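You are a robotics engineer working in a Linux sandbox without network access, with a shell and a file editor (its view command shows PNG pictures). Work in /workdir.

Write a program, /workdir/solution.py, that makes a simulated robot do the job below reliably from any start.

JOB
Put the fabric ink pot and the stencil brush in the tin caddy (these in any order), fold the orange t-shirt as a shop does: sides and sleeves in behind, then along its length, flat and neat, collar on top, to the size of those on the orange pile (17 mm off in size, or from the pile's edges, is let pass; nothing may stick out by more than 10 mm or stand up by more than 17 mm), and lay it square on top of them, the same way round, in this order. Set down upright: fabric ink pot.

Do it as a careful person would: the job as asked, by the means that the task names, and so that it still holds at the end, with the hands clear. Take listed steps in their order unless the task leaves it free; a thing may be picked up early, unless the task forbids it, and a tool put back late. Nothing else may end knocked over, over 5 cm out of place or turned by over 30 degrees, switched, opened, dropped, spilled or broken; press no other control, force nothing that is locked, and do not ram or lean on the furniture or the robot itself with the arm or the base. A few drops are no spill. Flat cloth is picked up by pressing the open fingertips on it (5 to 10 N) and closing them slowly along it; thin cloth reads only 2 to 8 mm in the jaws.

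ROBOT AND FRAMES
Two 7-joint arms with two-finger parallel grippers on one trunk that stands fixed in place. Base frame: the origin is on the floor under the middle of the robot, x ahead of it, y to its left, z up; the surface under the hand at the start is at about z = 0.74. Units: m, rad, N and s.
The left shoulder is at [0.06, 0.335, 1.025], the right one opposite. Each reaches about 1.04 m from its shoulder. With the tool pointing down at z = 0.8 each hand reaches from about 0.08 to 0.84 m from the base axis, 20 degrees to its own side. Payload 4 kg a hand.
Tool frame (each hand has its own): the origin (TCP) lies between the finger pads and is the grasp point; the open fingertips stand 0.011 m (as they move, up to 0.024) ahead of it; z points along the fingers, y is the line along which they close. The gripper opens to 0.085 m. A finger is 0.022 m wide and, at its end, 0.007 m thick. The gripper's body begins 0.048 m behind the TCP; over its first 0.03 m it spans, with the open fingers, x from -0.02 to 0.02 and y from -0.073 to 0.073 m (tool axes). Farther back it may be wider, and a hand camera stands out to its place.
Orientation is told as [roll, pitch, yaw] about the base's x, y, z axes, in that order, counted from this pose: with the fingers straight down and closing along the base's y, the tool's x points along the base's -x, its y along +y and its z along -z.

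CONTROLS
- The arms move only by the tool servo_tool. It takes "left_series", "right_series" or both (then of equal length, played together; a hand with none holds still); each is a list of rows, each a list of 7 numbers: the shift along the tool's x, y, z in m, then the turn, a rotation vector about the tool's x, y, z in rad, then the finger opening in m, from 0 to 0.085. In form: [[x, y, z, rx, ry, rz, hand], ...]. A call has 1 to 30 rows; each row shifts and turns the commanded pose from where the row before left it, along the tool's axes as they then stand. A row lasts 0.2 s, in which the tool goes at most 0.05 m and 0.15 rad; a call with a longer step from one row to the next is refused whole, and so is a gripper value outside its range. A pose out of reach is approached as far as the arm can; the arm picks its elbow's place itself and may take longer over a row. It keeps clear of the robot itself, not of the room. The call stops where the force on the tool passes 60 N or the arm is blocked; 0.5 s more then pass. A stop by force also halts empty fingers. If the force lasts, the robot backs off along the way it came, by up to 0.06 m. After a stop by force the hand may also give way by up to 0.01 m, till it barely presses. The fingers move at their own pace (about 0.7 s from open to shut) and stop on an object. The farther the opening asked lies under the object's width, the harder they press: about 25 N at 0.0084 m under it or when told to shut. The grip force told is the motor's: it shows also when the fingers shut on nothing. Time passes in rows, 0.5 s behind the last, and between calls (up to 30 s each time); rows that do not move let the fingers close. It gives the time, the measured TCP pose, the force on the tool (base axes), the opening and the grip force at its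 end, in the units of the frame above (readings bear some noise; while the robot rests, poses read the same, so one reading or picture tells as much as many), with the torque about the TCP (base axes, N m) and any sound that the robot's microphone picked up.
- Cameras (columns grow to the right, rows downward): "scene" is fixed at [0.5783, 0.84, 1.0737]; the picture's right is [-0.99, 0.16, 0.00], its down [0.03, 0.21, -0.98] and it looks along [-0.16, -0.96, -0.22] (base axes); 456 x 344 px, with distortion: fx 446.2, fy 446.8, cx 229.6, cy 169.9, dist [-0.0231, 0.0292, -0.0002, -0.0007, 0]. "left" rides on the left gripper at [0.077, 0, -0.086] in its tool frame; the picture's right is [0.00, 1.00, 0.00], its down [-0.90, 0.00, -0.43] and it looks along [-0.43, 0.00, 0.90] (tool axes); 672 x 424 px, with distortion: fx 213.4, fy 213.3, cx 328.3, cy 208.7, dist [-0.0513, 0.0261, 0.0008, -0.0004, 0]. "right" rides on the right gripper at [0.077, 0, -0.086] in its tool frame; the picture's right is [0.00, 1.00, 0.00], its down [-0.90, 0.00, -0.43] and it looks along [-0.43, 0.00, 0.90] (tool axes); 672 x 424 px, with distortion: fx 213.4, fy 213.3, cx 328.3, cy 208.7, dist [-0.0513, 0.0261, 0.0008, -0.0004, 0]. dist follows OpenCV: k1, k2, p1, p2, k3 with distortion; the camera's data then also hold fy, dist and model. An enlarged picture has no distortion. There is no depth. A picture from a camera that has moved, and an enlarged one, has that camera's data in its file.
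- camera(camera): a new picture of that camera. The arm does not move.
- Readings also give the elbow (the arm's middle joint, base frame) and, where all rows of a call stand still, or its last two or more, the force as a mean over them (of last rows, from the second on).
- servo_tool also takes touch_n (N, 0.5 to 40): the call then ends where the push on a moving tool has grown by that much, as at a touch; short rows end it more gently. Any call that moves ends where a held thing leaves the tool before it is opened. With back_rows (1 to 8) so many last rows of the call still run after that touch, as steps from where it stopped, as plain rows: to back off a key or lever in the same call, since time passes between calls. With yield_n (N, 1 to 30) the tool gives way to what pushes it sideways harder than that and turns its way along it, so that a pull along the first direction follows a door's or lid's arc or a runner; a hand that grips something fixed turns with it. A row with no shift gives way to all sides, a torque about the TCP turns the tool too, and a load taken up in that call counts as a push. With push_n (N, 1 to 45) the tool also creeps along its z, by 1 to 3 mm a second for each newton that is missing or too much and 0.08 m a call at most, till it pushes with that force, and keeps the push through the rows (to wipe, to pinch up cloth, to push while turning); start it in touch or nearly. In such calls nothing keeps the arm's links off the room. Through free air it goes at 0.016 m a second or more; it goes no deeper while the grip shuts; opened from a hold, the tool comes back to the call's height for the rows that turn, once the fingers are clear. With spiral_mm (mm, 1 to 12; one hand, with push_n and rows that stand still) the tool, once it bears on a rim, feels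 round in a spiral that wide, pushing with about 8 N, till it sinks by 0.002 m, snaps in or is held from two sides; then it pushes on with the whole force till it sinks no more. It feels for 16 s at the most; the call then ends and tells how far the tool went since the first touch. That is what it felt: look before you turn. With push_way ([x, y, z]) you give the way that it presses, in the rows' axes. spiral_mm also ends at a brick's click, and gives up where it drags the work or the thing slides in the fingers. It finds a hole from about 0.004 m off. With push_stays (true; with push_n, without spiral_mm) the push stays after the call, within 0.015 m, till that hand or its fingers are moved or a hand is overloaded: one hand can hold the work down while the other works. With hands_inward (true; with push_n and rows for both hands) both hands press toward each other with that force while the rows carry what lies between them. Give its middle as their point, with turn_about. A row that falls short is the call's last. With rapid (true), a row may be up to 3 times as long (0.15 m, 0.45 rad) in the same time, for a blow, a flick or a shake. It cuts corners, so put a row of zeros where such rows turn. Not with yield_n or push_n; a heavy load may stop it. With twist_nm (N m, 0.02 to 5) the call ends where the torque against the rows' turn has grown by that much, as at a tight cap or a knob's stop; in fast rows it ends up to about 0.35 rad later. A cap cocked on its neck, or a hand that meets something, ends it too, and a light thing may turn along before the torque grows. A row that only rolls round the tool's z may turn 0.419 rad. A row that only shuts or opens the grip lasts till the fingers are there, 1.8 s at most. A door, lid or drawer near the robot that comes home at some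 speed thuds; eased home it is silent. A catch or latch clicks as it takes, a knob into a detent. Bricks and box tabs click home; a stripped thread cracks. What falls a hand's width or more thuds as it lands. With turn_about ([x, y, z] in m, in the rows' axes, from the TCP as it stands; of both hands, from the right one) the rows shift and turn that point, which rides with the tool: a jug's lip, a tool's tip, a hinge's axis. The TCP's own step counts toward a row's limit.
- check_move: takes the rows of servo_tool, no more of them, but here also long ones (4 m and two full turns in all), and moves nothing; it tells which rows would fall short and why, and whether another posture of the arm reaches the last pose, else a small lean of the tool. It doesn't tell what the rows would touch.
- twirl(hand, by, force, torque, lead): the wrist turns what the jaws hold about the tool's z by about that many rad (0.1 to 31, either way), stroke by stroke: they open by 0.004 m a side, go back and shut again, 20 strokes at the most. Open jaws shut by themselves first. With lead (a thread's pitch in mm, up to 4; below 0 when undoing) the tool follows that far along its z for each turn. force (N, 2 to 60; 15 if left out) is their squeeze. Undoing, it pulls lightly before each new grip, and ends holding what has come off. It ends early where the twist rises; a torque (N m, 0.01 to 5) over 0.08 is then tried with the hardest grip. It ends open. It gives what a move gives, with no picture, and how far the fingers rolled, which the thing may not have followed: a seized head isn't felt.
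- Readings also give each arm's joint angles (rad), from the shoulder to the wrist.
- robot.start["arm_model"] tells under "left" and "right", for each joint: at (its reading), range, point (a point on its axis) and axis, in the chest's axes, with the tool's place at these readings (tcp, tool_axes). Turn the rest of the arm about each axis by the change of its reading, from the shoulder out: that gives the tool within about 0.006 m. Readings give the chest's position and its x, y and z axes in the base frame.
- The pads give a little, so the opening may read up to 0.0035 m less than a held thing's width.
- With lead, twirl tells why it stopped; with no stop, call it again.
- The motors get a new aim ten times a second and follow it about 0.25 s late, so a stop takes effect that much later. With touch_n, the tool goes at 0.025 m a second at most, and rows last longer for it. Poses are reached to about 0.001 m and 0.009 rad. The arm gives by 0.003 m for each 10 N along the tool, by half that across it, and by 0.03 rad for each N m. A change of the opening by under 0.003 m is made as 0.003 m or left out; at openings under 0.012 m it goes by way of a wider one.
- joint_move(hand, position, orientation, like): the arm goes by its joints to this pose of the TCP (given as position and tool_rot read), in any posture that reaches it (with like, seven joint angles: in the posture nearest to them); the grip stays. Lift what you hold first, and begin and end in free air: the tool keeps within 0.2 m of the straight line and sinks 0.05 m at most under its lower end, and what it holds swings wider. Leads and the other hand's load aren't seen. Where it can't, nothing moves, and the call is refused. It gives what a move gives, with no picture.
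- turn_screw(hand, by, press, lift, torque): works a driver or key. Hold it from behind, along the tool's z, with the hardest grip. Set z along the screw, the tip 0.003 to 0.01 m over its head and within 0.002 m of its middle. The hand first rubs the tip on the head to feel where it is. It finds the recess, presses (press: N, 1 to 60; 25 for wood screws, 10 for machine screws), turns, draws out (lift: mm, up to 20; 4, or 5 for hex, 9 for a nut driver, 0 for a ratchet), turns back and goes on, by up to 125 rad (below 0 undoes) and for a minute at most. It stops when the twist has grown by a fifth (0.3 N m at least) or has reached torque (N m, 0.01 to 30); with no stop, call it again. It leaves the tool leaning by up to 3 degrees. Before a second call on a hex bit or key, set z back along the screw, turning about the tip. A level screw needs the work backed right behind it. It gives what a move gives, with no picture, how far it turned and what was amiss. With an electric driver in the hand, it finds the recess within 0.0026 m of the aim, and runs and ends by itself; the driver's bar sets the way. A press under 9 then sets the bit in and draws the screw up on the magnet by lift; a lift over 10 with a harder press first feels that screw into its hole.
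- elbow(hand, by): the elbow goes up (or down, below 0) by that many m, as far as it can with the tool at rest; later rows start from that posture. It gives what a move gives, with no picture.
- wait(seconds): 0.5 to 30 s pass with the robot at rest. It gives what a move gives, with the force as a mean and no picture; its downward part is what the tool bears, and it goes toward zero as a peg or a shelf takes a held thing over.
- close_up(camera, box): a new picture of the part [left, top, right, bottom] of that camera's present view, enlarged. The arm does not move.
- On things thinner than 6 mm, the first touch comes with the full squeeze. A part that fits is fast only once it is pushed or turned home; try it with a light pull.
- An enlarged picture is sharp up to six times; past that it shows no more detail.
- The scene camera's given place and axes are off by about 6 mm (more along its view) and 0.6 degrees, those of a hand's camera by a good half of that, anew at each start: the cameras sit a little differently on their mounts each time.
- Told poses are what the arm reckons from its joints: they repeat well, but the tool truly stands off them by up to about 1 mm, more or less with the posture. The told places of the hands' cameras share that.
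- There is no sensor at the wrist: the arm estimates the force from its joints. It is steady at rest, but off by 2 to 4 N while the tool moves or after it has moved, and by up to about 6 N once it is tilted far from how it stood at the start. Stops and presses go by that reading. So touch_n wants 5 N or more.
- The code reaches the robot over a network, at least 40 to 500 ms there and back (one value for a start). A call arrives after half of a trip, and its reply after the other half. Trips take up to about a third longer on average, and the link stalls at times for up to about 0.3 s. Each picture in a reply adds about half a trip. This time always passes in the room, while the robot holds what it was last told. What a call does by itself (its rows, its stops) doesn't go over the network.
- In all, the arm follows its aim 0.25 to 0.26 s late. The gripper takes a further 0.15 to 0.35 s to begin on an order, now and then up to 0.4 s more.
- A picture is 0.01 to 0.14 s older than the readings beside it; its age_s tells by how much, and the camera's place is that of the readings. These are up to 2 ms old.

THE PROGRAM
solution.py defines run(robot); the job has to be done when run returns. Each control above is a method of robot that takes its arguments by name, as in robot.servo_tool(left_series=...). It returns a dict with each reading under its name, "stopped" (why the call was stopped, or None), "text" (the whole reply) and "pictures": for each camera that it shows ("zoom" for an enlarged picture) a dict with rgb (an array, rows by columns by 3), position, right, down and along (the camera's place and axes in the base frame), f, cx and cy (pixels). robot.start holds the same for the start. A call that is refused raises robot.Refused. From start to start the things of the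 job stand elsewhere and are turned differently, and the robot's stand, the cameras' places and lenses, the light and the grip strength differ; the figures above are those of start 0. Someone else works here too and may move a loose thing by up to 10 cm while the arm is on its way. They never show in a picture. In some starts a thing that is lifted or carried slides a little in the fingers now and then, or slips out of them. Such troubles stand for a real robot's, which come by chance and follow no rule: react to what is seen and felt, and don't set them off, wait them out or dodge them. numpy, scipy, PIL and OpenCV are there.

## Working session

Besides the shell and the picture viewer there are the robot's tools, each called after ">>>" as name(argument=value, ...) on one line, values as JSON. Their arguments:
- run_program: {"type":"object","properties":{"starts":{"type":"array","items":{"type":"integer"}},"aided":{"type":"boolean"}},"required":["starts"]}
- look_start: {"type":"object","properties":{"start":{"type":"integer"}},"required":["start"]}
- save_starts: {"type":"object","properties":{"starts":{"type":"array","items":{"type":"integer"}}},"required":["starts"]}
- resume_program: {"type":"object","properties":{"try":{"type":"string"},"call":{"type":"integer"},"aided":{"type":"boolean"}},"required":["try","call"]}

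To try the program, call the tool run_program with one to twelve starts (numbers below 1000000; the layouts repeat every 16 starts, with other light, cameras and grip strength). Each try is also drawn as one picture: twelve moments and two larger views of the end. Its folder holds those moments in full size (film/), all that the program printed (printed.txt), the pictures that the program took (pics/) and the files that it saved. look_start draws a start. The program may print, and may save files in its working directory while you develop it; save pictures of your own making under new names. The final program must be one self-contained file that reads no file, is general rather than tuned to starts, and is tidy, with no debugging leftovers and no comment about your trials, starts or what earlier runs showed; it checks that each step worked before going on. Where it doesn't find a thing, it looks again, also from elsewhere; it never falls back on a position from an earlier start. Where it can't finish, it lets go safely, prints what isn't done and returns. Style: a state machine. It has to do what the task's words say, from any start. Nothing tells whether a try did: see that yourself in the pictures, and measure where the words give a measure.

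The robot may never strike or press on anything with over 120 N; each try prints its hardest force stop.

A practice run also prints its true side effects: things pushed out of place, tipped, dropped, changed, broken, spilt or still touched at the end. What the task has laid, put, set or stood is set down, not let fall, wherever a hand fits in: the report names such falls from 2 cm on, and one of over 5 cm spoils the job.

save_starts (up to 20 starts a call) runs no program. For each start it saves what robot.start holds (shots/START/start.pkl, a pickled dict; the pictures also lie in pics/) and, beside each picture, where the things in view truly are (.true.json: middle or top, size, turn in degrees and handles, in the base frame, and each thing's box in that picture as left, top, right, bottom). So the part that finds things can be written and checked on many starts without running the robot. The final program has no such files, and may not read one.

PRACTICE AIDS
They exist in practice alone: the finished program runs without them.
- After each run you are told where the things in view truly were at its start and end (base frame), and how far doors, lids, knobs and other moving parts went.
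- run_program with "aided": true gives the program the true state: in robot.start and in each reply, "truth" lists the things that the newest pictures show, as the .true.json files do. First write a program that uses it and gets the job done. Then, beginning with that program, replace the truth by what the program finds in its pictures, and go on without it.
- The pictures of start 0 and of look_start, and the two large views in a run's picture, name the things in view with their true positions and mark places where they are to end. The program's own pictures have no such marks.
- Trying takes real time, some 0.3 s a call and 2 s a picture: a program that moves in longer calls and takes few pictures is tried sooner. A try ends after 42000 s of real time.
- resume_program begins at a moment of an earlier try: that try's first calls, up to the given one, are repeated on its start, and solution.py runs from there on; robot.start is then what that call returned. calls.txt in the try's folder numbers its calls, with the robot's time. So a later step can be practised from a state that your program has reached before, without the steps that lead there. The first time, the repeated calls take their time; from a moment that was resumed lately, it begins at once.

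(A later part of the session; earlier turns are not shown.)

```bash
cd /workdir && cat src/p3_find.py src/p4_arms.py
```

```text
# ---------------------------------------------------------------- the shirt, the pile and the caddy

@dataclass(frozen=True)
class Panel:
    """A flat thing: its frame lies in its middle, with u along its length."""
    frame: Frame
    length: float
    width: float
    top: float = CLOTH_Z

    @property
    def foot(self):
        """Its frame, moved to the middle of the end where u is least."""
        return self.frame.moved(u=-self.length / 2)

    def distance(self, point):
        """How far a point lies outside it, seen from above; below zero inside."""
        return float(np.max(np.abs(self.frame.local(point)) - [self.length / 2, self.width / 2]))


def measure_shirt(outline):
    """The open shirt as a panel as wide as its body, with u from the hem to the collar."""
    points = outline[::3]
    tree = cKDTree(outline)
    centre = Frame(*middle(outline))

    def lopsidedness(x):
        frame = centre.moved(turn=x[0]).moved(v=x[1] / 100)
        mirrored = frame.local(points) * [1, -1] @ about("z", frame.yaw)[:2, :2].T + [frame.x, frame.y]
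        return np.minimum(tree.query(mirrored)[0], 0.02).mean()

    rough = min(range(-90, 90, 3), key=lambda turn: lopsidedness([turn, 0]))
    fit = minimize(lopsidedness, [rough, 0], method="Nelder-Mead",
                   options={"initial_simplex": [[rough, 0], [rough + 1, 0], [rough, 0.3]], "xatol": 0.01})
    frame = centre.moved(turn=fit.x[0]).moved(v=fit.x[1] / 100)
    u, v = frame.local(outline).T
    if u[np.abs(v).argmax()] < 0:            # the sleeves are at the collar's end
        frame, u, v = frame.moved(turn=180), -u, -v
    hem = np.median(u[(u < 0) & (np.abs(v) < 0.1)])
    body = (u > hem + 0.02) & (u < hem + 0.15)
    shirt = Panel(frame.moved(u=(hem + u.max()) / 2), u.max() - hem, 2 * np.median(np.abs(v[body])))
    return shirt if fit.fun < 0.005 and 0.3 < shirt.length < 0.6 and np.ptp(v) > shirt.width + 0.05 else None


def side_line(outline, frame, side, span):
    """The edge on one side (1 left, -1 right) of a frame's u axis as a line v = offset + slope * u."""
    u, v = frame.local(outline).T
    chosen = (u > span[0]) & (u < span[1]) & (side * v > 0)
    if chosen.sum() < 20:
        raise Trouble("an edge of the cloth is not where it should be")
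    return robust_line(u[chosen], v[chosen])


def midline(outline, yaw):
    """A frame on the line midway between the side edges of folded cloth, and the width there."""
    frame = Frame(*middle(outline), yaw)
    for _ in range(2):
        u = frame.local(outline)[:, 0]
        left, right = (side_line(outline, frame, side, (u.min() + 0.025, u.max() - 0.04)) for side in (1, -1))
        frame = frame.moved(v=(left[0] + right[0]) / 2, turn=np.degrees(left[1] + right[1]) / 2)
    return frame, left[0] - right[0]


def measure_strip(outline, yaw):
    """The shirt with both sides folded in, with u from the hem to the collar."""
    frame, width = midline(outline, yaw)
    u, v = frame.local(outline).T
    hem = np.median(u[(u < 0) & (np.abs(v) < 0.4 * width)])
    return Panel(frame.moved(u=(hem + u.max()) / 2), u.max() - hem, width)


def measure_stack(outline, yaw, top):
    """The box round a folded shirt, whose print may reach its edge; u runs about along `yaw`."""
    outline = convex(outline)
    frame, _ = midline(outline, yaw)
    seen = frame.local(outline)
    return Panel(frame.moved(*(seen.min(0) + seen.max(0)) / 2), *np.ptp(seen, axis=0), top)


CADDY = Panel(Frame(0, 0), length=0.12, width=0.17, top=TABLE_Z + 0.03)
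CADDY_FLOOR_Z = TABLE_Z + 0.003
CADDY_WALL = 0.007


def find_caddy(view, near, reach):
    """The grey rectangle of the caddy's size with wood around it, within `reach` of a frame."""
    step, border = 0.002, 0.014
    inside = np.ones((round(CADDY.length / step), round(CADDY.width / step)), np.float32)
    inside = np.pad(inside, round(border / step))
    ring = 1 - inside
    span = np.arange(-reach - 0.1, reach + 0.1, step)

    def best_at(turn):
        frame = Frame(near.x, near.y, turn)
        points = frame.grid(span, span, CADDY.top)
        grey, wood, clear = (view.sample(mask, points) for mask in (view.masks["grey"], view.masks["warm"], view.clear))

        def total(image, kernel):
            return cv2.matchTemplate(image, kernel, cv2.TM_CCORR) / kernel.sum()

        filled = total(clear - 2 * wood, inside) / np.maximum(total(clear, inside), 0.6)
        framed = total(wood - grey, ring) / np.maximum(total(clear, ring), 0.5)
        score = (filled + framed) / 2 * (total(grey, inside) > 0.25)
        i, j = np.unravel_index(score.argmax(), score.shape)
        offset = span[0] + step * (np.array([i, j]) + (np.array(inside.shape) - 1) / 2)
        return score[i, j], frame.moved(*offset)

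    def best_of(turns):
        return max((best_at(turn) for turn in turns), key=lambda found: found[0])

    score, frame = best_of(best_of(range(-90, 90, 10))[1].yaw + np.arange(-6, 7, 1.5))
    return replace(CADDY, frame=frame) if score > 0.6 else None


# ---------------------------------------------------------------- the pot and the brush

@dataclass(frozen=True)
class Kind:
    """A round thing, known in a picture by one part of one colour."""
    name: str
    height: float
    radius: float
    core: str                # the View's mask that shows the core of that part
    colour: str              # and the one that shows all of it
    profile: tuple           # that part: (distance from the thing's middle along its axis, radius)
    hold: float              # where along its axis it is gripped


POT = Kind("fabric ink pot", 0.052, 0.024, "dark", "dark", ((0.015, 0.0235), (0.026, 0.0235)), 0.012)
BRUSH = Kind("stencil brush", 0.094, 0.012, "blue", "bluish",
             ((-0.006, 0.011), (0.012, 0.012), (0.043, 0.008), (0.047, 0.005)), 0.012)


@dataclass(frozen=True)
class Thing:
    """A pot or brush on the table or over it. When it lies, the frame's u runs from its foot to its top."""
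    kind: Kind
    frame: Frame
    upright: bool
    floor: float = TABLE_Z

    def point(self, along=0.0):
        if self.upright:
            return self.frame.point(z=self.floor + self.kind.height / 2 + along)
        return self.frame.point(u=along, z=self.floor + self.kind.radius)

    def surface(self):
        """Points all over the coloured part."""
        angles = np.linspace(0, 2 * np.pi, 20, endpoint=False)[:, None]
        first = heading(self.frame.yaw) if self.upright else UP
        circle = np.cos(angles) * first + np.sin(angles) * heading(self.frame.yaw + 90)
        return np.vstack([self.point(along) + radius * circle for along, radius in self.kind.profile])


def agreement(thing, view, least_in_view=0.6):
    """Overlap (0 to 1) of the thing's coloured part with that colour in the picture."""
    hull = cv2.convexHull(view.project(thing.surface()).astype(np.float32))[:, 0]
    border = 0.2 * np.sqrt(area(hull)) + 2
    low = np.maximum(hull.min(0) - border, 0).astype(int)
    high = np.minimum(hull.max(0) + border + 1, view.clear.shape[::-1]).astype(int)
    if (high - low).min() < 4:
        return 0.0
    size, scale = high - low, 4
    fine = np.zeros(size[::-1] * scale, np.uint8)
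    cv2.fillConvexPoly(fine, np.round(((hull - low + 0.5) * scale - 0.5) * 16).astype(np.int32), 255, shift=4)
    window = np.s_[low[1]:high[1], low[0]:high[0]]
    model = cv2.resize(fine, tuple(map(int, size)), interpolation=cv2.INTER_AREA) / 255 * view.clear[window]
    if model.sum() < least_in_view * area(hull) + 1:
        return 0.0
    seen = view.masks[thing.kind.colour][window]
    return np.minimum(model, seen).sum() / np.maximum(model, seen).sum()


def mean_agreement(thing, views):
    """The agreement in the two views that show the thing best."""
    return np.mean(sorted(agreement(thing, view) for view in views)[-2:])


def guesses(kind, view):
    """For each patch of the right colour and about the right size, the poses that could show so."""
    mask = cv2.morphologyEx(view.masks[kind.core].astype(np.uint8), cv2.MORPH_OPEN, np.ones((3, 3), np.uint8))
    _, _, stats, centres = cv2.connectedComponentsWithStats(mask)
    along = np.mean([ring[0] for ring in kind.profile])
    for size, centre in zip(stats[1:, cv2.CC_STAT_AREA], centres[1:]):
        for upright, yaw in [(True, 0)] + [(False, yaw) for yaw in range(0, 360, 20)]:
            offset = Thing(kind, Frame(0, 0, yaw), upright).point(along)
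            x, y, _ = view.ground([centre], offset[2])[0] - offset
            thing = Thing(kind, Frame(x, y, yaw), upright)
            if not 0.25 < size / (area(cv2.convexHull(view.project(thing.surface()).astype(np.float32))) + 1) < 4:
                break
            yield thing


def settle(thing, views):
    """The pose near this one that agrees best with the views."""
    def posed(x):
        turn = 0 if thing.upright else 3 * x[2]
        return replace(thing, frame=thing.frame.moved(x[0] / 1000, x[1] / 1000, turn))

    fit = minimize(lambda x: -mean_agreement(posed(x), views), np.zeros(3), method="Nelder-Mead",
                   options={"initial_simplex": np.vstack([np.zeros(3), 3 * np.eye(3)]), "xatol": 0.2, "fatol": 0.002})
    return -fit.fun, posed(fit.x)


def find_thing(kind, views, near, reach, upright=None):
    """The pot or brush within `reach` of a point, as all these views show it; None if they don't."""
    found = [thing for view in views for thing in guesses(kind, view)
             if np.linalg.norm(thing.point()[:2] - near[:2]) < reach and upright in (None, thing.upright)]
    found.sort(key=lambda thing: -mean_agreement(thing, views))
    best = [thing for thing in found if thing.upright][:2] + [thing for thing in found if not thing.upright][:4]
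    score, thing = max((settle(thing, views) for thing in best), key=lambda fit: fit[0], default=(0, None))
    return thing if score > 0.55 else None


def sag_of(thing, view):
    """How much lower than this the hand's own camera sees a thing that the hand holds."""
    poses = [replace(thing, frame=thing.frame.moved(u=ahead), floor=thing.floor - sag)
             for sag in np.arange(-0.004, 0.031, 0.002) for ahead in np.arange(-0.009, 0.01, 0.0015)]
    return thing.floor - max(poses, key=lambda pose: agreement(pose, view, 0.2)).floor


# ---------------------------------------------------------------- the arms

class Aim(NamedTuple):
    """Where a hand is to go; what is None stays as it is."""
    position: np.ndarray = None
    axes: np.ndarray = None
    opening: float = None


def tips_at(point, axes, opening=None):
    """The aim that brings the fingertips to a point; a leaning finger's lower corner to its level."""
    corner = FINGER_HALF_WIDTH * abs(axes[2, 0])
    return Aim(point + corner * UP - TIP_AHEAD * axes[:, 2], axes, opening)


def camera_over(point, height, turn=0.0, lean=5.5):
    """The aim that centres the part of a hand's picture that is clear of the fingers on a point.

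    With the usual lean the camera then stands right over the point; with more it stands back.
    """
    axes = hand_axes(turn, lean)
    back = height * (np.tan(np.radians(19.5 + lean)) - np.tan(np.radians(30.5 - lean))) / 2
    camera = np.array([point[0], point[1], TABLE_Z + height]) - back * heading(turn)
    return Aim(camera - axes @ CAMERA_IN_TOOL, axes, OPEN)


def jaws(opening, hands=HANDS, rows=1):
    return {**{hand: Aim(opening=opening) for hand in hands}, "rows": rows}


class Arms:
    """Moves the hands through stations: dicts of an Aim for each hand, and maybe "step" or "rows"."""

    def __init__(self, robot):
        self.robot = robot
        self.readings = dict(robot.start)
        self.asked = {hand: min(OPEN, robot.start[hand + "_grip_width"]) for hand in HANDS}
        self.mounts = {hand: np.zeros(6) for hand in HANDS}

    def call(self, control, **arguments):
        try:
            reply = getattr(self.robot, control)(**arguments)
        except self.robot.Refused as refusal:
            raise Trouble(f"{control} was refused: {refusal}") from refusal
        self.readings.update(reply)
        return reply

    def aim(self, hand):
        """The hand as it stands."""
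        axes = Rotation.from_euler("xyz", self.readings[hand + "_tool_rot"]).as_matrix() @ FINGERS_DOWN
        return Aim(np.array(self.readings[hand + "_position"], float), axes, self.asked[hand])

    def fingertips(self, hand):
        position, axes, _ = self.aim(hand)
        return position + TIP_AHEAD * axes[:, 2]

    def width(self, hand):
        return self.readings[hand + "_grip_width"]

    def holds(self, hand):
        return self.width(hand) > self.asked[hand] + 0.002

    def look(self, hand):
        picture = self.call("camera", camera=hand)["pictures"][hand]
        return View(hand, picture, self.width(hand), self.mounts[hand])

    def poses_through(self, stations, step):
        """For each row, the aims of the hands that the stations name."""
        now = {hand: self.aim(hand) for hand in HANDS if any(hand in station for station in stations)}
        poses = []
        for station in stations:
            goal = {hand: Aim(*(old if new is None else new for old, new in zip(aim, station.get(hand, Aim()))))
                    for hand, aim in now.items()}
            turns = {hand: Rotation.from_matrix(now[hand].axes.T @ goal[hand].axes).as_rotvec() for hand in now}
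            needs = [np.linalg.norm(goal[hand].position - now[hand].position) / station.get("step", step) for hand in now]
            needs += [np.linalg.norm(turn) / 0.13 for turn in turns.values()]
            count = max(station.get("rows", 1), int(np.ceil(max(needs) - 1e-6)))
            for share in np.arange(1, count + 1) / count:
                poses.append({hand: Aim(aim.position + share * (goal[hand].position - aim.position),
                                        aim.axes @ Rotation.from_rotvec(share * turns[hand]).as_matrix(),
                                        aim.opening + share * (goal[hand].opening - aim.opening))
                              for hand, aim in now.items()})
            now = goal
        return poses

    def play(self, poses, **options):
        """Sends the poses as rows. Returns why the robot stopped, or None."""
        last = {hand: self.aim(hand) for hand in poses[0]}
        for first in range(0, len(poses), 30):
            series = {hand + "_series": [] for hand in last}
            for pose in poses[first:first + 30]:
                for hand, aim in pose.items():
                    shift = last[hand].axes.T @ (aim.position - last[hand].position)
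                    turn = Rotation.from_matrix(last[hand].axes.T @ aim.axes).as_rotvec()
                    self.asked[hand] = float(np.clip(aim.opening, 0.0, OPEN))
                    series[hand + "_series"].append([*shift.tolist(), *turn.tolist(), self.asked[hand]])
                    last[hand] = aim
            stopped = self.call("servo_tool", **series, **options)["stopped"]
            if stopped:
                return stopped
        return None

    def miss(self, pose):
        return max(np.linalg.norm(self.aim(hand).position - aim.position) for hand, aim in pose.items())

    def move(self, *stations, step=0.04):
        """Goes through the stations and comes to rest at the last."""
        poses = self.poses_through((*stations, {"rows": 2}), step)
        stopped = self.play(poses)
        if stopped or self.miss(poses[-1]) > 0.015:
            raise Trouble(stopped or "a hand did not get where it was sent")

    def feel(self, station, force):
        """Goes slowly toward a station until a hand touches something. Returns the way that is left."""
        poses = self.poses_through([station], 0.005)
        self.play(poses, touch_n=force)
        return self.miss(poses[-1])

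    def press(self, *stations, force):
        stopped = self.play(self.poses_through(stations, 0.04), push_n=force)
        if stopped:
            raise Trouble(stopped)

    def forward(self, hand, angles):
        """The TCP, the tool's axes and a point on each joint, at these joint angles."""
        model = self.robot.start["arm_model"][hand]
        axes, shift, joints = np.eye(3), np.array(self.robot.start["chest position"], float), []
        for angle, at, point, axis in zip(angles, model["at"], np.array(model["point"]), np.array(model["axis"])):
            joints.append(axes @ point + shift)
            turn = cv2.Rodrigues(axis * (angle - at))[0]
            shift, axes = shift + axes @ (point - turn @ point), axes @ turn
        return axes @ model["tcp"] + shift, axes @ np.array(model["tool_axes"]).T, np.array(joints)

    def shoulder(self, hand):
        return self.forward(hand, self.readings[hand + "_joint angles"])[2][1]

    def reaches(self, hand, aim):
        """Whether the wrist can stand where this aim needs it with the elbow still bent."""
        tcp, _, joints = self.forward(hand, self.readings[hand + "_joint angles"])
        shoulder, elbow, wrist = joints[[1, 3, 5]]
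        needed = aim.position - np.linalg.norm(tcp - wrist) * aim.axes[:, 2]
        return np.linalg.norm(needed - shoulder) < np.linalg.norm(elbow - shoulder) + np.linalg.norm(wrist - elbow) - 0.03

    def swing(self, hand, aim, elbow_out=0.0):
        """Goes to an aim by the joints, in the elbow-up posture, swivelled outward by `elbow_out`."""
        if self.miss({hand: aim}) < 0.002:
            return
        swivel = np.radians(elbow_out if hand == "left" else -elbow_out)

        def error(angles):
            tcp, axes, joints = self.forward(hand, angles)
            reach = (joints[5] - joints[1]) / np.linalg.norm(joints[5] - joints[1])
            side = np.cross(UP, reach) / np.linalg.norm(np.cross(UP, reach))
            elbow = joints[3] - joints[1]
            return np.r_[tcp - aim.position, 0.3 * cv2.Rodrigues(axes.T @ aim.axes)[0].ravel(),
                         0.1 * (np.arctan2(elbow @ side, elbow @ np.cross(reach, side)) - swivel)]

        limits = [-3, -2.1, -3, 0.05, -3, 0.02, -6], [3, 2.1, 3, 2.5, 3, 2.0, 6]
        like = wrap(least_squares(error, [0, 0.7, 0, 1.4, 0, 1.0, 0], bounds=limits, max_nfev=60).x, 2 * np.pi)
        orientation = Rotation.from_matrix(aim.axes @ FINGERS_DOWN).as_euler("xyz")
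        stopped = self.call("joint_move", hand=hand, position=aim.position.tolist(),
                            orientation=orientation.tolist(), like=like.tolist())["stopped"]
        if stopped or self.miss({hand: aim}) > 0.015:
            raise Trouble(stopped or "a hand did not get where it was sent")
```

```bash
cd /workdir && cat src/p5_job.py
```

```text
# ---------------------------------------------------------------- the job

OUTLOOKS = (                     # where the two cameras look to take in the whole table
    {"left": (0.655, 0.22), "right": (0.655, -0.17)},
    {"left": (0.62, 0.32), "right": (0.70, -0.1)},
    {"left": (0.70, 0.14), "right": (0.62, -0.26)},
)
RESTS = {"left": Aim(np.array([0.53, 0.48, TABLE_Z + 0.3]), hand_axes(), OPEN),
         "right": Aim(np.array([0.6, -0.37, TABLE_Z + 0.38]), hand_axes(), OPEN)}

TRIES_PER_THING = 8
LOW_CARRY = 0.02                 # how high things are carried over the table
HIGH_CARRY = 0.051               # and over the caddy's rim
PILE_NAP = 0.006                 # a folded shirt bears this much above the level of its print

SIDE_PINCH = 0.04                # jaw opening that gathers the shirt's front and back
SIDE_PINCH_READS = 0.0026        # what the jaws read at least when they have both
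MIDDLE_PINCH = 0.06              # the same for these and the folded-in sides under them
MIDDLE_PINCH_READS = 0.0048
HEM_INSET = 0.025                # from the hem to the one pinch of a side fold
COLLAR_INSET = 0.04              # from the collar's tips to the other
BEND_TAKES = 0.022               # of the shirt's length, where it is folded across
FIRST_FOLD = (0.004, -0.006)     # beyond half the pile's width, at the hem and at the collar
STRIP = (0.005, -0.01)           # the same for the whole width: the shoulders roll out while it hangs
SQUEEZE = 0.03                   # how far each hand comes in while the folded shirt hangs
SPREAD = {"left": 0.064, "right": -0.064}


class Grip(NamedTuple):
    """How a hand takes a pot or brush; it leans about the line along which its jaws close."""
    hand: str
    turn: float
    lean: float

    def aim(self, thing, back=0.0, lift=0.0, opening=None):
        axes = hand_axes(self.turn, self.lean)
        point = thing.point(thing.kind.hold)
        if not thing.upright:
            point = tips_at(np.r_[point[:2], TABLE_Z + 0.003], axes).position
        return {self.hand: Aim(point + lift * UP - back * axes[:, 2], axes, opening)}

    def carried(self, thing, place):
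        """The grip and the thing, once the thing is at a frame's place and the hand turned as the frame."""
        frame = replace(place, yaw=thing.frame.yaw + place.yaw - self.turn)
        return self._replace(turn=place.yaw), replace(thing, frame=frame)


def side_hold(frame, half, u, v, z, turn, tilt=0.0, leans=(0.0, 0.0), opening=None, **more):
    """Both hands on a line along the shirt, `half` from its middle, the left at the collar's end."""
    yaw = frame.yaw + turn
    centre, along = frame.point(u, v, TABLE_Z + z), half * heading(yaw)
    return {"left": tips_at(centre + along, hand_axes(yaw, leans[0], tilt, flipped=True), opening),
            "right": tips_at(centre - along, hand_axes(yaw, leans[1], tilt), opening), **more}


def middle_hold(frame, spread, z, tilt=0.0, squeeze=0.0, leans=(40.0, 12.0), opening=None, **more):
    """Both hands on a line across the shirt (the frame's v); `squeeze`, 0 to 1, brings them together.

    Both lean to the left, the left one more, to clear each other and what stands right of the pile.
    """
    spread = {"left": spread["left"] - SQUEEZE * squeeze, "right": spread["right"] + SQUEEZE * squeeze}
    rise = {"left": 0.002 * squeeze, "right": 0.0}
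    return {**{hand: tips_at(frame.point(v=spread[hand], z=z + rise[hand]), hand_axes(frame.yaw - 90, lean, tilt), opening)
               for hand, lean in zip(HANDS, leans)}, **more}


class Job:
    """Each state is a method that does one step, checks it and returns the next state."""

    def __init__(self, robot):
        self.arms = Arms(robot)
        self.to_fetch = [POT, BRUSH]
        self.to_do = ["fold the t-shirt", "lay it square on the pile"]
        self.tries = self.more_lean = 0
        self.shirt_at = self.shirt = self.pile = self.caddy = None
        self.thing = self.grip = self.floor = self.sag = None
        self.laid_at = self.fold_line = self.crease = self.spread = self.target = None

    def run(self):
        state = self.survey
        while state:
            try:
                state = state()
            except Trouble as trouble:
                state = self.recover(state, trouble)
        left = [f"put the {kind.name} in the caddy" for kind in self.to_fetch] + self.to_do
        print("Not done: " + "; ".join(left) + "." if left else "The job is done.")

    def recover(self, state, trouble):
        """Lets go safely. A pot or brush is then looked for anew; other trouble ends the job."""
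        print(f"{state.__name__}: {trouble}")
        try:
            self.let_go()
        except Trouble as further:
            print(f"let_go: {further}")
            return None
        return self.locate if self.pile and self.to_fetch and self.tries < TRIES_PER_THING else None

    def let_go(self):
        """Lowers what is held until it is borne, opens, and lifts the hands that are low."""
        arms = self.arms
        arms.call("wait", seconds=1.0)
        holding = [hand for hand in HANDS if arms.holds(hand)]
        if holding:
            drop = min(arms.aim(hand).position[2] for hand in holding) - TABLE_Z - TIP_AHEAD
            arms.feel({hand: Aim(arms.aim(hand).position - drop * UP) for hand in holding}, force=7)
        low = [hand for hand in HANDS if arms.aim(hand).position[2] < TABLE_Z + 0.14]
        if low or holding:
            self.open_and_withdraw(set(low + holding))

    def open_and_withdraw(self, hands):
        arms = self.arms
        arms.move({hand: Aim(opening=min(OPEN, max(arms.asked[hand], arms.width(hand) + 0.012))) for hand in hands})
        arms.move({hand: Aim(arms.aim(hand).position - 0.11 * arms.aim(hand).axes[:, 2]) for hand in hands}, step=0.025)

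    # -- looking

    def outlook(self, places):
        for hand in sorted(HANDS, key=lambda hand: self.arms.aim(hand).position[2]):
            self.arms.swing(hand, camera_over(places[hand], 0.53, lean=12))
        return [self.arms.look(hand) for hand in HANDS]

    def cloth_from_above(self, point, z=CLOTH_Z, **camera):
        """The outline of the cloth at a point; if it is not all seen, it is looked at from elsewhere."""
        for shift in (0.0, 0.025, -0.025):
            self.arms.move({"right": camera_over(point[:2] + [shift, -abs(shift)], **camera)})
            outline = self.arms.look("right").cloth_at(point, z)
            if outline is not None:
                return outline
        raise Trouble("the cloth is not wholly in view")

    def survey(self):
        """Finds the shirt, the pile and the caddy, and trues the cameras on the shirt."""
        arms = self.arms
        for places in OUTLOOKS:
            views = self.outlook(places)
            patches = [convex(outline) for outline, _ in views[1].cloth_outlines(CLOTH_Z) if area(outline) > 0.015]
            self.caddy = find_caddy(views[1], Frame(*places["right"]), 0.35)
            if len(patches) >= 2 and self.caddy:
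                break
        else:
            raise Trouble("the t-shirt, the pile and the caddy are not all found")
        self.shirt_at, pile_at = ((patch.min(0) + patch.max(0)) / 2 for patch in patches[:2])

        arms.swing("left", RESTS["left"])
        arms.move({"right": camera_over(self.shirt_at - [0.1, 0.05], 0.34, turn=-80)})
        views.append(arms.look("right"))
        arms.move(*({"right": camera_over(self.shirt_at - [0.08, 0], 0.34, turn)} for turn in (0, 90)))
        views.append(arms.look("right"))
        arms.mounts, disagreement = fit_mounts(views, patches[0])
        if disagreement > 0.0015:
            raise Trouble("the cameras' pictures do not agree")

        arms.swing("right", camera_over(pile_at + [0, 0.16], 0.38))
        aside = arms.look("right")
        arms.move({"right": camera_over(pile_at, 0.38)})
        level = height_of_cloth(arms.look("right"), aside, patches[1])
        outline = self.cloth_from_above(pile_at, level - 0.004, height=0.38)
        self.pile = measure_stack(outline, 0.0, level + PILE_NAP)
        return self.locate

    # -- the pot and the brush

    def in_caddy(self, thing):
        return self.caddy.distance(thing.point()) < -CADDY_WALL - 0.008 and (thing.upright or thing.kind is not POT)

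    def locate(self):
        kind = self.to_fetch[0]
        self.tries += 1
        for places in OUTLOOKS:
            self.thing = find_thing(kind, self.outlook(places), self.shirt_at, 0.55)
            if self.thing:
                return self.next_thing if self.in_caddy(self.thing) else self.approach
        raise Trouble(f"the {kind.name} is not found")

    def choose_grip(self):
        """The right hand, which reaches the caddy, if it reaches the thing too; else the left."""
        thing = self.thing
        if thing.kind is POT and not thing.upright:
            raise Trouble("the pot lies on its side")
        for hand in reversed(HANDS):
            facing = azimuth(thing.point() - self.arms.shoulder(hand))
            if not thing.upright:
                choices = [(wrap(thing.frame.yaw - facing, 180) + facing, 15)]
            elif self.pile.distance(thing.point()) < 0.1:
                choices = [(self.pile.frame.yaw + 90, 15)]
            else:
                choices = [(facing, lean) for lean in (15, 30, 40)]
            for grip in (Grip(hand, *choice) for choice in choices):
                if all(self.arms.reaches(hand, grip.aim(thing, back, lift)[hand]) for back, lift in ((0.14, 0), (0, 0.03))):
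                    return grip
        raise Trouble(f"the {thing.kind.name} is out of reach")

    def approach(self):
        """Comes near in two steps and looks at each, as the thing may have been moved."""
        arms, kind = self.arms, self.thing.kind
        for _ in range(4):
            self.grip = self.choose_grip()
            idle = next(hand for hand in HANDS if hand != self.grip.hand)
            arms.swing(idle, RESTS[idle], elbow_out=-5)
            arms.swing(self.grip.hand, self.grip.aim(self.thing, 0.14)[self.grip.hand], -20 if idle == "left" else 0)
            for back in (0.12, 0.06):
                arms.move(self.grip.aim(self.thing, back, opening=2 * kind.radius + 0.027))
                seen = find_thing(kind, [arms.look(self.grip.hand)], self.thing.point(), 0.13, self.thing.upright)
                if seen is None:
                    raise Trouble(f"the {kind.name} is not where it was")
                shift = np.linalg.norm(seen.point(kind.hold) - self.thing.point(kind.hold))
                turn = 0.0 if seen.upright else wrap(seen.frame.yaw - self.thing.frame.yaw, 180)
                self.thing, self.grip = seen, self.grip._replace(turn=self.grip.turn + turn)
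                if shift > 0.02 or abs(turn) > 20:
                    break
            else:
                return self.take
            arms.move({self.grip.hand: Aim(arms.aim(self.grip.hand).position + (0.14 - back) * UP)})
        raise Trouble(f"the {kind.name} does not stay in one place")

    def take(self):
        arms, hand, kind = self.arms, self.grip.hand, self.thing.kind
        arms.move(self.grip.aim(self.thing, back=0.055))
        if arms.feel(self.grip.aim(self.thing), force=10) > 0.008:
            raise Trouble(f"something is in the way at the {kind.name}")
        arms.move({**self.grip.aim(self.thing)}, jaws(2 * kind.radius - 0.012, [hand], rows=3))
        if abs(arms.width(hand) - 2 * kind.radius) > 0.007:
            raise Trouble(f"the jaws have not closed on the {kind.name}")
        self.sag = 0.0
        return self.carry_to_caddy if hand == "right" else self.carry_across

    def carry(self, place, *lifts):
        """Takes the thing straight to a place, low unless the pile or the caddy is in the way."""
        way = np.linspace(self.thing.point(), place.point(), 20)
        room = min(panel.distance(point) for panel in (self.pile, self.caddy) for point in way)
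        lift = LOW_CARRY if room > self.thing.kind.radius + 0.008 else HIGH_CARRY
        start = self.grip.aim(self.thing, lift=lift + self.sag)
        self.grip, self.thing = self.grip.carried(self.thing, place)
        self.arms.move(start, *(self.grip.aim(self.thing, lift=height + self.sag) for height in (lift, *lifts)), step=0.03)
        if not self.arms.holds(self.grip.hand):
            raise Trouble(f"the {self.thing.kind.name} has slipped from the hand")

    def carry_across(self):
        """Brings the thing to the bare table beside the pile, where the right hand reaches it."""
        self.carry(self.pile.frame.moved(-0.02, self.pile.width / 2 + 0.049, turn=-25))
        self.floor = TABLE_Z
        return self.set_down

    def carry_to_caddy(self):
        """Looks at the caddy and the held thing from beside it; what has slid far is set down and taken anew."""
        beside = self.pile.frame.local(self.caddy.frame.point())[0] - 0.055, self.pile.width / 2 + 0.06
        self.carry(self.pile.frame.moved(*beside), HIGH_CARRY)
        view = self.arms.look("right")
        self.caddy = find_caddy(view, self.caddy.frame, 0.11) or self.caddy
        if self.thing.upright:
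            held = replace(self.thing, frame=replace(self.thing.frame, yaw=self.grip.turn), floor=TABLE_Z + HIGH_CARRY)
            self.sag = max(0.0, sag_of(held, view) - 0.004)
            if self.sag > 0.011:
                return self.carry_across
        if self.thing.kind is POT:
            place = self.caddy.frame.moved(0.018, -0.034)
        elif self.thing.upright:
            place = self.caddy.frame.moved(0.022, 0.036)
        else:
            place = self.caddy.frame.moved(0.0, 0.031, turn=38)
        self.carry(place)
        self.floor = CADDY_FLOOR_Z
        return self.set_down

    def set_down(self):
        """Lowers the thing until it is borne and lets go of it; not if it is borne too high up."""
        below = self.grip.aim(self.thing, lift=self.floor - TABLE_Z - 0.005)
        if all(self.arms.feel(below, force) > 0.018 + self.sag for force in (6, 9)):
            if self.floor == TABLE_Z:
                raise Trouble("something is in the way on the table")
            return self.carry_across
        self.open_and_withdraw([self.grip.hand])
        return self.check_caddy if self.floor > TABLE_Z else self.locate

    def check_caddy(self):
        self.arms.move({"right": camera_over(self.caddy.frame.point(), 0.3)})
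        view = self.arms.look("right")
        seen = find_thing(self.thing.kind, [view], self.thing.point(), 0.04, self.thing.upright)
        return self.next_thing if seen and self.in_caddy(seen) else self.locate

    def next_thing(self):
        self.to_fetch.pop(0)
        self.tries = 0
        return self.locate if self.to_fetch else self.pinch_first_side

    # -- the shirt

    def pinch(self, hold, height, opening, reads, force):
        """Presses the open fingertips on the cloth and shuts them, again where they catch too little.

        `hold` gives the station of both hands for a height over the table.
        """
        arms, hands = self.arms, HANDS
        for wider in (0.0, 0.006, 0.012):
            def only(z, **more):
                return {**{hand: hold(z)[hand]._replace(opening=opening + wider) for hand in hands}, **more}

            arms.move(only(height + 0.04), only(height, step=0.02))
            arms.press(jaws(opening + wider, hands, rows=2), jaws(0.0, hands, rows=3), force=force)
            hands = [hand for hand in hands if arms.width(hand) < reads]
            if not hands:
                return
            arms.press(jaws(opening + wider, hands, rows=4), force=force)      # smooths out what was gathered
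        raise Trouble("the fingers do not catch all the layers of the cloth")

    def check_held(self):
        if not all(self.arms.holds(hand) for hand in HANDS):
            raise Trouble("the cloth has slipped from a hand")

    def side_hold(self, frame, *station, **more):
        return side_hold(frame, (self.shirt.length - HEM_INSET - COLLAR_INSET) / 2, *station, **more)

    def slant(self, offsets):
        """The angle of a line with these offsets at the hem and at the collar."""
        return np.degrees((offsets[1] - offsets[0]) / self.shirt.length)

    def pinch_first_side(self):
        """Pinches the line of the left fold at the hem and at the shoulder."""
        arms = self.arms
        arms.swing("left", RESTS["left"])
        point, camera = self.shirt_at - [0, 0.06], {"height": 0.55, "lean": 15}
        arms.swing("right", camera_over(point, **camera))
        self.shirt = measure_shirt(self.cloth_from_above(point, **camera))
        if self.shirt is None or abs(wrap(self.shirt.frame.yaw - self.pile.frame.yaw)) > 30:
            raise Trouble("the t-shirt does not lie open with its collar away from the robot")
        self.fold_line = self.shirt.frame.moved((HEM_INSET - COLLAR_INSET) / 2, self.pile.width / 2 + np.mean(FIRST_FOLD),
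                                                self.slant(FIRST_FOLD))

        def hold(z):
            return self.side_hold(self.fold_line, 0, 0, z, 0, leans=(25 + self.more_lean, 10 + self.more_lean))

        while self.more_lean < 10 and not arms.reaches("left", hold(0.11)["left"]):
            self.more_lean += 5
        arms.swing("right", RESTS["right"])
        arms.swing("left", hold(0.11)["left"], elbow_out=30)
        arms.swing("right", hold(0.11)["right"], elbow_out=5)
        self.pinch(hold, 0.007, SIDE_PINCH, SIDE_PINCH_READS, force=7)
        return self.fold_first_side

    def fold_first_side(self):
        """Hangs the shirt from that line, turns it crosswise and lays it face up on its folded-in side."""
        hem = self.shirt.foot

        def hold(u, v, z, turn=90, tilt=-10, leans=(10, 0), **more):
            return self.side_hold(hem, u, v, z, turn, tilt, leans, **more)

        rising = [hold(*station, np.add(leans, self.more_lean)) for *station, leans in (
            (0.205, 0.035, 0.14, 12, 0, (25, 10)), (0.195, 0.02, 0.2, 28, -6, (22, 10)),
            (0.185, 0.005, 0.26, 45, -12, (20, 10)), (0.185, 0.0, 0.31, 60, -21, (18, 8)),
            (0.185, -0.005, 0.36, 75, -30, (15, 5)))]
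        self.arms.move(*rising, hold(0.265, -0.01, 0.375, tilt=-40), hold(0.42, -0.01, 0.35, tilt=-42), step=0.03)
        self.check_held()
        self.arms.move(*(hold(u, -0.01, z, tilt=tilt) for u, z, tilt in (
            (0.4, 0.335, -42), (0.26, 0.16, -42), (0.19, 0.1, -42), (0.11, 0.08, -35), (0.05, 0.05, -25), (0.02, 0.017, -10))), step=0.028)
        self.arms.move(jaws(0.022), hold(0.01, -0.01, 0.07, step=0.02), hold(0.08, 0.03, 0.2, tilt=0),
                       {"left": hold(0.08, 0.16, 0.26, tilt=0, opening=OPEN)["left"]})
        self.laid_at = hem.moved(0.105, -0.01, turn=90)
        return self.pinch_second_side

    def pinch_second_side(self):
        """Pinches the line that lies the pile's width beyond the first fold."""
        outline = self.cloth_from_above(self.laid_at.point(v=-0.06), height=0.47, lean=12)
        offset, slope = side_line(outline, self.laid_at, 1, (-0.18, 0.16))
        edge = self.laid_at.moved(v=offset, turn=np.degrees(slope))
        u, v = edge.local(outline).T
        hem = np.median(u[(u < -0.1) & (v < -0.02) & (v > -self.pile.width)])
        if abs(slope) > 0.1 or v.max() > 0.02 or abs(u.max() - hem - self.shirt.length) > 0.03:
            raise Trouble("the first side is not folded in neatly")
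        self.fold_line = edge.moved(hem + (self.shirt.length + HEM_INSET - COLLAR_INSET) / 2,
                                    0.001 - self.pile.width - np.mean(STRIP), -self.slant(STRIP))

        def hold(z):
            return self.side_hold(self.fold_line, 0, 0, z, 0)

        self.arms.move({"right": hold(0.2)["right"]}, hold(0.12))
        self.pinch(hold, 0.007, SIDE_PINCH, SIDE_PINCH_READS, force=7)
        return self.fold_second_side

    def fold_second_side(self):
        """Lifts that line until the side hangs free, and lays it back with the side drawn under."""
        def hold(v, z, tilt=0, u=0, **more):
            return self.side_hold(self.fold_line, u, v, z, 0, tilt, **more)

        self.arms.move(hold(0.05, 0.11), hold(0.13, 0.16), hold(0.18, 0.165), hold(0.165, 0.15),
                       hold(0.04, 0.045, 10), hold(0.005, 0.017, 12), step=0.023)
        self.check_held()
        self.arms.move(jaws(0.022), hold(-0.005, 0.07, 12, step=0.02), hold(0.09, 0.2, u=0.04),
                       {"left": hold(0.11, 0.26, u=0.17, opening=OPEN)["left"]})
        self.laid_at = self.fold_line.moved(v=self.pile.width / 2)
        return self.pinch_middle

    def pinch_middle(self):
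        """Pinches all the layers of the strip on the line where it is to be folded across."""
        arms = self.arms
        strip = measure_strip(self.cloth_from_above(self.laid_at.point(), CLOTH_Z + 0.005, height=0.34), self.laid_at.yaw)
        if abs(strip.width - self.pile.width - np.mean(STRIP)) > 0.02 or abs(strip.length - self.shirt.length) > 0.03:
            raise Trouble("the sides are not folded in neatly")
        self.crease = strip.foot.moved(u=self.shirt.length - self.pile.length - BEND_TAKES)

        def hold(z):
            return middle_hold(self.crease, SPREAD, TABLE_Z + z)

        left = arms.aim("left")
        arms.move({"left": Aim(axes=about("z", 90) @ left.axes), "right": Aim(self.crease.point(-0.14, -0.06, TABLE_Z + 0.22))})
        for hand, aside, elbow_out in (("left", 0.14, 25), ("right", -0.14, 15)):
            aim = hold(0.14)[hand]
            arms.swing(hand, aim._replace(position=aim.position + aside * heading(self.crease.yaw)), elbow_out)
        arms.move({**jaws(MIDDLE_PINCH, rows=4)}, hold(0.11))
        self.pinch(hold, 0.011, MIDDLE_PINCH, MIDDLE_PINCH_READS, force=8)
        self.spread = SPREAD
        return self.hang_over_pile

    def hang_over_pile(self):
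        """Lifts the strip, so that its halves hang back to back, and turns it collar side away."""
        start, end = self.crease, self.pile.frame.moved(u=0.12)
        turn = wrap(end.yaw - start.yaw)
        stations = []
        for x_share, y_share, turned, height, tilt, squeeze in (
                (0.0, 0.0, 0.06, 0.12, 0, 0.2), (0.0, 0.0, 0.22, 0.18, 2, 0.6), (0.0, 0.03, 0.4, 0.235, 5, 1.0),
                (0.08, 0.05, 0.61, 0.27, 10, 1.0), (0.2, 0.21, 0.82, 0.29, 15, 1.0), (0.52, 0.56, 1.0, 0.295, 22, 1.0)):
            frame = Frame(start.x + x_share * (end.x - start.x), start.y + y_share * (end.y - start.y), start.yaw + turned * turn)
            leans = (40 + 8 * min(1.0, 1.5 * squeeze), 12 - 9 * squeeze)
            stations.append(middle_hold(frame, self.spread, TABLE_Z + height, tilt, squeeze, leans))
        self.target = self.pile.frame
        self.arms.move(*stations, self.over_pile(0.12, 0.248, 32, 1.0, (48, 3)))
        self.check_held()
        return self.lay_on_pile

    def over_pile(self, u, height, tilt, squeeze=0.0, leans=(43, 12), **more):
        return middle_hold(self.target.moved(u=u), self.spread, self.pile.top + height, tilt, squeeze, leans, **more)

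    def lay_on_pile(self):
        """Lets the open end down at the pile's far end and draws the fold to its near end."""
        fold = 0.0165 - self.pile.length / 2
        self.arms.move(self.over_pile(0.12, 0.218, 32, 1.0, (48, 3)), self.over_pile(0.064, 0.163, 24, 0.8, (46, 5)),
                       self.over_pile(fold + 0.025, 0.043, 17, 0.1), self.over_pile(fold, 0.02, 15), step=0.028)
        self.check_held()
        return self.release

    def release(self):
        """Lets go, and pats down the fold where it was pinched."""
        fold = 0.0165 - self.pile.length / 2

        def pat(height, **more):
            return self.over_pile(fold + 0.008, height, 10, -0.012 / SQUEEZE, (48, 21), opening=0.02, **more)

        self.arms.move(jaws(0.03), self.over_pile(fold - 0.023, 0.073, 15, step=0.02), pat(0.073), pat(0.023, step=0.02))
        self.arms.press(jaws(0.02, rows=2), force=10)
        self.arms.move(pat(0.08))
        self.to_do.remove("fold the t-shirt")
        return self.inspect

    def inspect(self):
        """With the hands clear, measures the folded shirt against the pile under it."""
        self.arms.move({"left": tips_at(self.pile.frame.point(-0.04, 0.45, TABLE_Z + 0.22), hand_axes(-90, 25), OPEN),
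                        "right": camera_over(self.pile.frame.point(), 0.36, turn=-90)})
        outline = self.cloth_from_above(self.pile.frame.point(), self.pile.top + 0.012, height=0.41)
        if max(self.pile.distance(point) for point in convex(outline)) > 0.017:
            raise Trouble("the t-shirt stands out over the pile")
        self.to_do.remove("lay it square on the pile")
        return None


def run(robot):
    Job(robot).run()
```

```bash
cd /workdir && ls runs | tail -30 && ls runs/023_start5 runs/023_start5/film && cat runs/023_start5/printed.txt | head -60 && cat dev/hook.py && cat dev/ev.py
```

```text
021_start2
021_start3
021_start4
021_start5
021_start6
021_start8
022_start0
022_start1
022_start10
022_start11
022_start14
022_start2
022_start3
022_start4
022_start5
022_start6
022_start7
022_start8
023_start0
023_start1
023_start10
023_start11
023_start13
023_start2
023_start3
023_start4
023_start5
023_start6
023_start7
023_start9
runs/023_start5:
calls.txt
film
film.png
log.txt
pics
printed.txt
solution.py

runs/023_start5/film:
00_0s.png
01_22s.png
02_40s.png
03_62s.png
04_80s.png
05_100s.png
06_113s.png
07_148s.png
08_175s.png
09_210s.png
10_227s.png
11_249s.png
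The job is done.


# ======================= dev hook
import time as _t, pickle as _pk
_T0=_t.time(); _N=[0]; STOP_AT=None; SHOTS=True
def LOG(*a): open('log.txt','a').write(' '.join(map(str,a))+'\n')
np.set_printoptions(precision=4,suppress=True,linewidth=200)
_call=Arms.call
def _logged(s,control,**k):
    _N[0]+=1
    try: r=_call(s,control,**k)
    except Trouble as e: LOG('   REFUSED',e); raise
    d=s.readings; hs=[h for h in HANDS if h+'_series' in k or k.get('hand')==h]
    LOG(f"  [{_N[0]}] t={d['clock']:.1f} {control} {k.get('camera','')}",{a:k[a] for a in('touch_n','push_n') if a in k} or '',(r.get('stopped') or '')[:100])
    for h in hs: LOG('      ',h[0],np.round(d[h+'_position'],4),'F',d[h+'_wrist_force'],'w',d[h+'_grip_width'],'el',np.round(d[h+'_elbow'],2),'q',np.round(d[h+'_joint angles'],1))
    for l in r['text'].split('\n'):
        if 'reach' in l or 'sound' in l or 'short' in l: LOG('       !!',l[:200])
    return r
Arms.call=_logged
def TRUE(job,name,top=False):
    L=[t for t in job.arms.readings.get('truth') or [] if t['name']==name]
    return L[0] if L else None
def ZOOM(job,lo,hi,cam='scene'):
    p=job.arms.robot.start['pictures'][cam]; d=np.array([[x,y,z] for x in(lo[0],hi[0]) for y in(lo[1],hi[1]) for z in(lo[2],hi[2])])-p['position']; z=d@p['along']
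    u=p['f']*(d@p['right'])/z+p['cx']; v=p['f']*(d@p['down'])/z+p['cy']; H,W=p['rgb'].shape[:2]
    job.arms.call('close_up',camera=cam,box=[int(max(0,u.min()-10)),int(max(0,v.min()-10)),int(min(W,u.max()+10)),int(min(H,v.max()+10))])
def _fmt(x):
    if isinstance(x,Frame): return f'({x.x:.4f},{x.y:.4f},{x.yaw:.1f})'
    if isinstance(x,Panel): return f'{_fmt(x.frame)} {x.length:.4f}x{x.width:.4f} top {x.top:.3f}'
    if isinstance(x,Thing): return f'{x.kind.name} {_fmt(x.frame)} up={x.upright}'
    return str(x)
def _spy(name):
    f=globals()[name]
    def g(*a,**k):
        r=f(*a,**k); LOG('    =',name,_fmt(r)); return r
    globals()[name]=g
for _n in ('measure_shirt','measure_strip','measure_stack','find_caddy','find_thing','sag_of','height_of_cloth','fit_mounts'): _spy(_n)
def SHIRT(job,tag):
    t=TRUE(job,'orange t-shirt')
    if t: LOG('    TRUTH',tag,{k:t[k] for k in('corners','top_z','own_corners','neck') if k in t})
def _wrap(name):
    f=getattr(Job,name)
    def g(s):
        LOG(f'STATE {name} call={_N[0]} real={_t.time()-_T0:.0f}')
        if name==STOP_AT: return None
        _ST[0]=name
        if name=='take':
            t=TRUE(s,s.thing.kind.name); LOG('    TAKE',_fmt(s.thing),s.grip,t and (t['centre'],t['yaw']))
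        if SHOTS and name in('lay_on_pile','inspect'):
            c=s.pile.frame.point(z=0.74)
            ZOOM(s,c+([0,-0.1,0.02] if name=='lay_on_pile' else [-0.15,-0.13,0]),c+([0.25,0.1,0.3] if name=='lay_on_pile' else [0.15,0.13,0.11]))
        r=f(s)
        if name in('pinch_first_side','pinch_second_side','pinch_middle'): LOG('    PINCH',name,s.arms.width('left'),s.arms.width('right'))
        return r
    g.__name__=name; setattr(Job,name,g)
for _n in STATES if 'STATES' in globals() else ('survey locate approach take carry_across carry_to_caddy set_down check_caddy next_thing pinch_first_side fold_first_side pinch_second_side fold_second_side pinch_middle hang_over_pile lay_on_pile release inspect').split(): _wrap(_n)
import os as _os
def TICKET(name):
    for i in range(99):
        try: _os.mkdir(f'/workdir/tmp/tickets/{name}_{i}'); return i
        except FileExistsError: pass
import re as _re
def START(): return int(_re.search(r'start(\d+)',_os.getcwd()).group(1))
def RESUME(robot,run,holding=True):
    s=open(f'/workdir/runs/{run}_start{START()}/log.txt').read(); job=Job(robot)
    a=_re.findall(r'array\(\[(.*?)\]\)',s[s.index('= fit_mounts'):],_re.S)[:2]
    job.arms.mounts=dict(zip(HANDS,[np.array([float(v) for v in x.split(',')]) for x in a]))
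    def panel(n):
        v=[float(x) for x in _re.findall(n+r' \((\S+),(\S+),(\S+)\) (\S+)x(\S+) top (\S+)',s)[0]]; return Panel(Frame(*v[:3]),*v[3:])
    job.pile=panel('measure_stack'); job.shirt=panel('measure_shirt'); job.target=job.pile.frame; job.to_fetch=[]
    if holding: job.arms.asked={h:0.0 for h in HANDS}
    return job
_ST=['']
_cfa=Job.cloth_from_above
def _cfa2(s,*a,**k):
    try: return _cfa(s,*a,**k)
    finally:
        if _ST[0] in('pinch_second_side','pinch_middle','inspect'): SHIRT(s,_ST[0])
Job.cloth_from_above=_cfa2
def STATE(name):
    def d(f): f.__name__=name; setattr(Job,name,f); _wrap(name)
    return d
# ev.py RUN [extra zooms] [starts...] -> tmp/m.png: last right picture from above with the true pile box, and the last zooms
import sys,glob,cv2,numpy as np; sys.path.insert(0,'/workdir/dev')
from util import *
def pile(s):
    s%=16
    return {5:(0.536,-0.41,1),10:(0.536,-0.41,1),13:(0.586,-0.36,1),8:(0.530,-0.359,0)}.get(s,(0.536,-0.36,1))
def tile(d,extra=0):
    s=int(d.split('start')[1]); px,py,yaw=pile(s)
    f=sorted(glob.glob(d+'/pics/*_right.png'))[-1]; p=loadpic(f)
    im=np.ascontiguousarray(ortho(p,0.80,px-0.15,px+0.1495,py-0.15,py+0.1495,0.001))[:300,:300].copy()
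    a=np.radians(yaw); R=np.array([[np.cos(a),-np.sin(a)],[np.sin(a),np.cos(a)]])
    q=np.array([[1,1],[1,-1],[-1,-1],[-1,1]])*[0.1145,0.0945]@R.T
    cv2.polylines(im,[np.round(150-q[:,::-1]*1000).astype(np.int32)],True,(0,255,0),1)
    cv2.putText(im,d.split('/')[-1],(2,12),0,0.45,(0,0,255),1); out=[im]
    for z in sorted(glob.glob(d+'/pics/*_zoom.png'))[::-1][:1+extra]:
        a=cv2.imread(z)[:,:,::-1]; k=min(360/a.shape[1],300/a.shape[0]); a=cv2.resize(a,None,fx=k,fy=k,interpolation=cv2.INTER_AREA)
        out.append(np.pad(a,((0,300-a.shape[0]),(0,360-a.shape[1]),(0,0))))
    o=np.hstack(out); return np.pad(o,((0,0),(0,300+360*(1+extra)-o.shape[1]),(0,0)))
if __name__=='__main__':
    ex=int(sys.argv[2]) if len(sys.argv)>2 else 0; n=3 if ex==0 else 2
    D=sorted(glob.glob(f'runs/{sys.argv[1]}_start*'),key=lambda s:int(s.split('start')[1]))
    if sys.argv[3:]: D=[d for d in D if d.split('start')[1] in sys.argv[3:]]
    T=[tile(d,ex) for d in D]
    T+=[np.zeros_like(T[0])]*(-len(T)%n)
    save('tmp/m.png',np.vstack([np.hstack(T[i:i+n]) for i in range(0,len(T),n)]))
```

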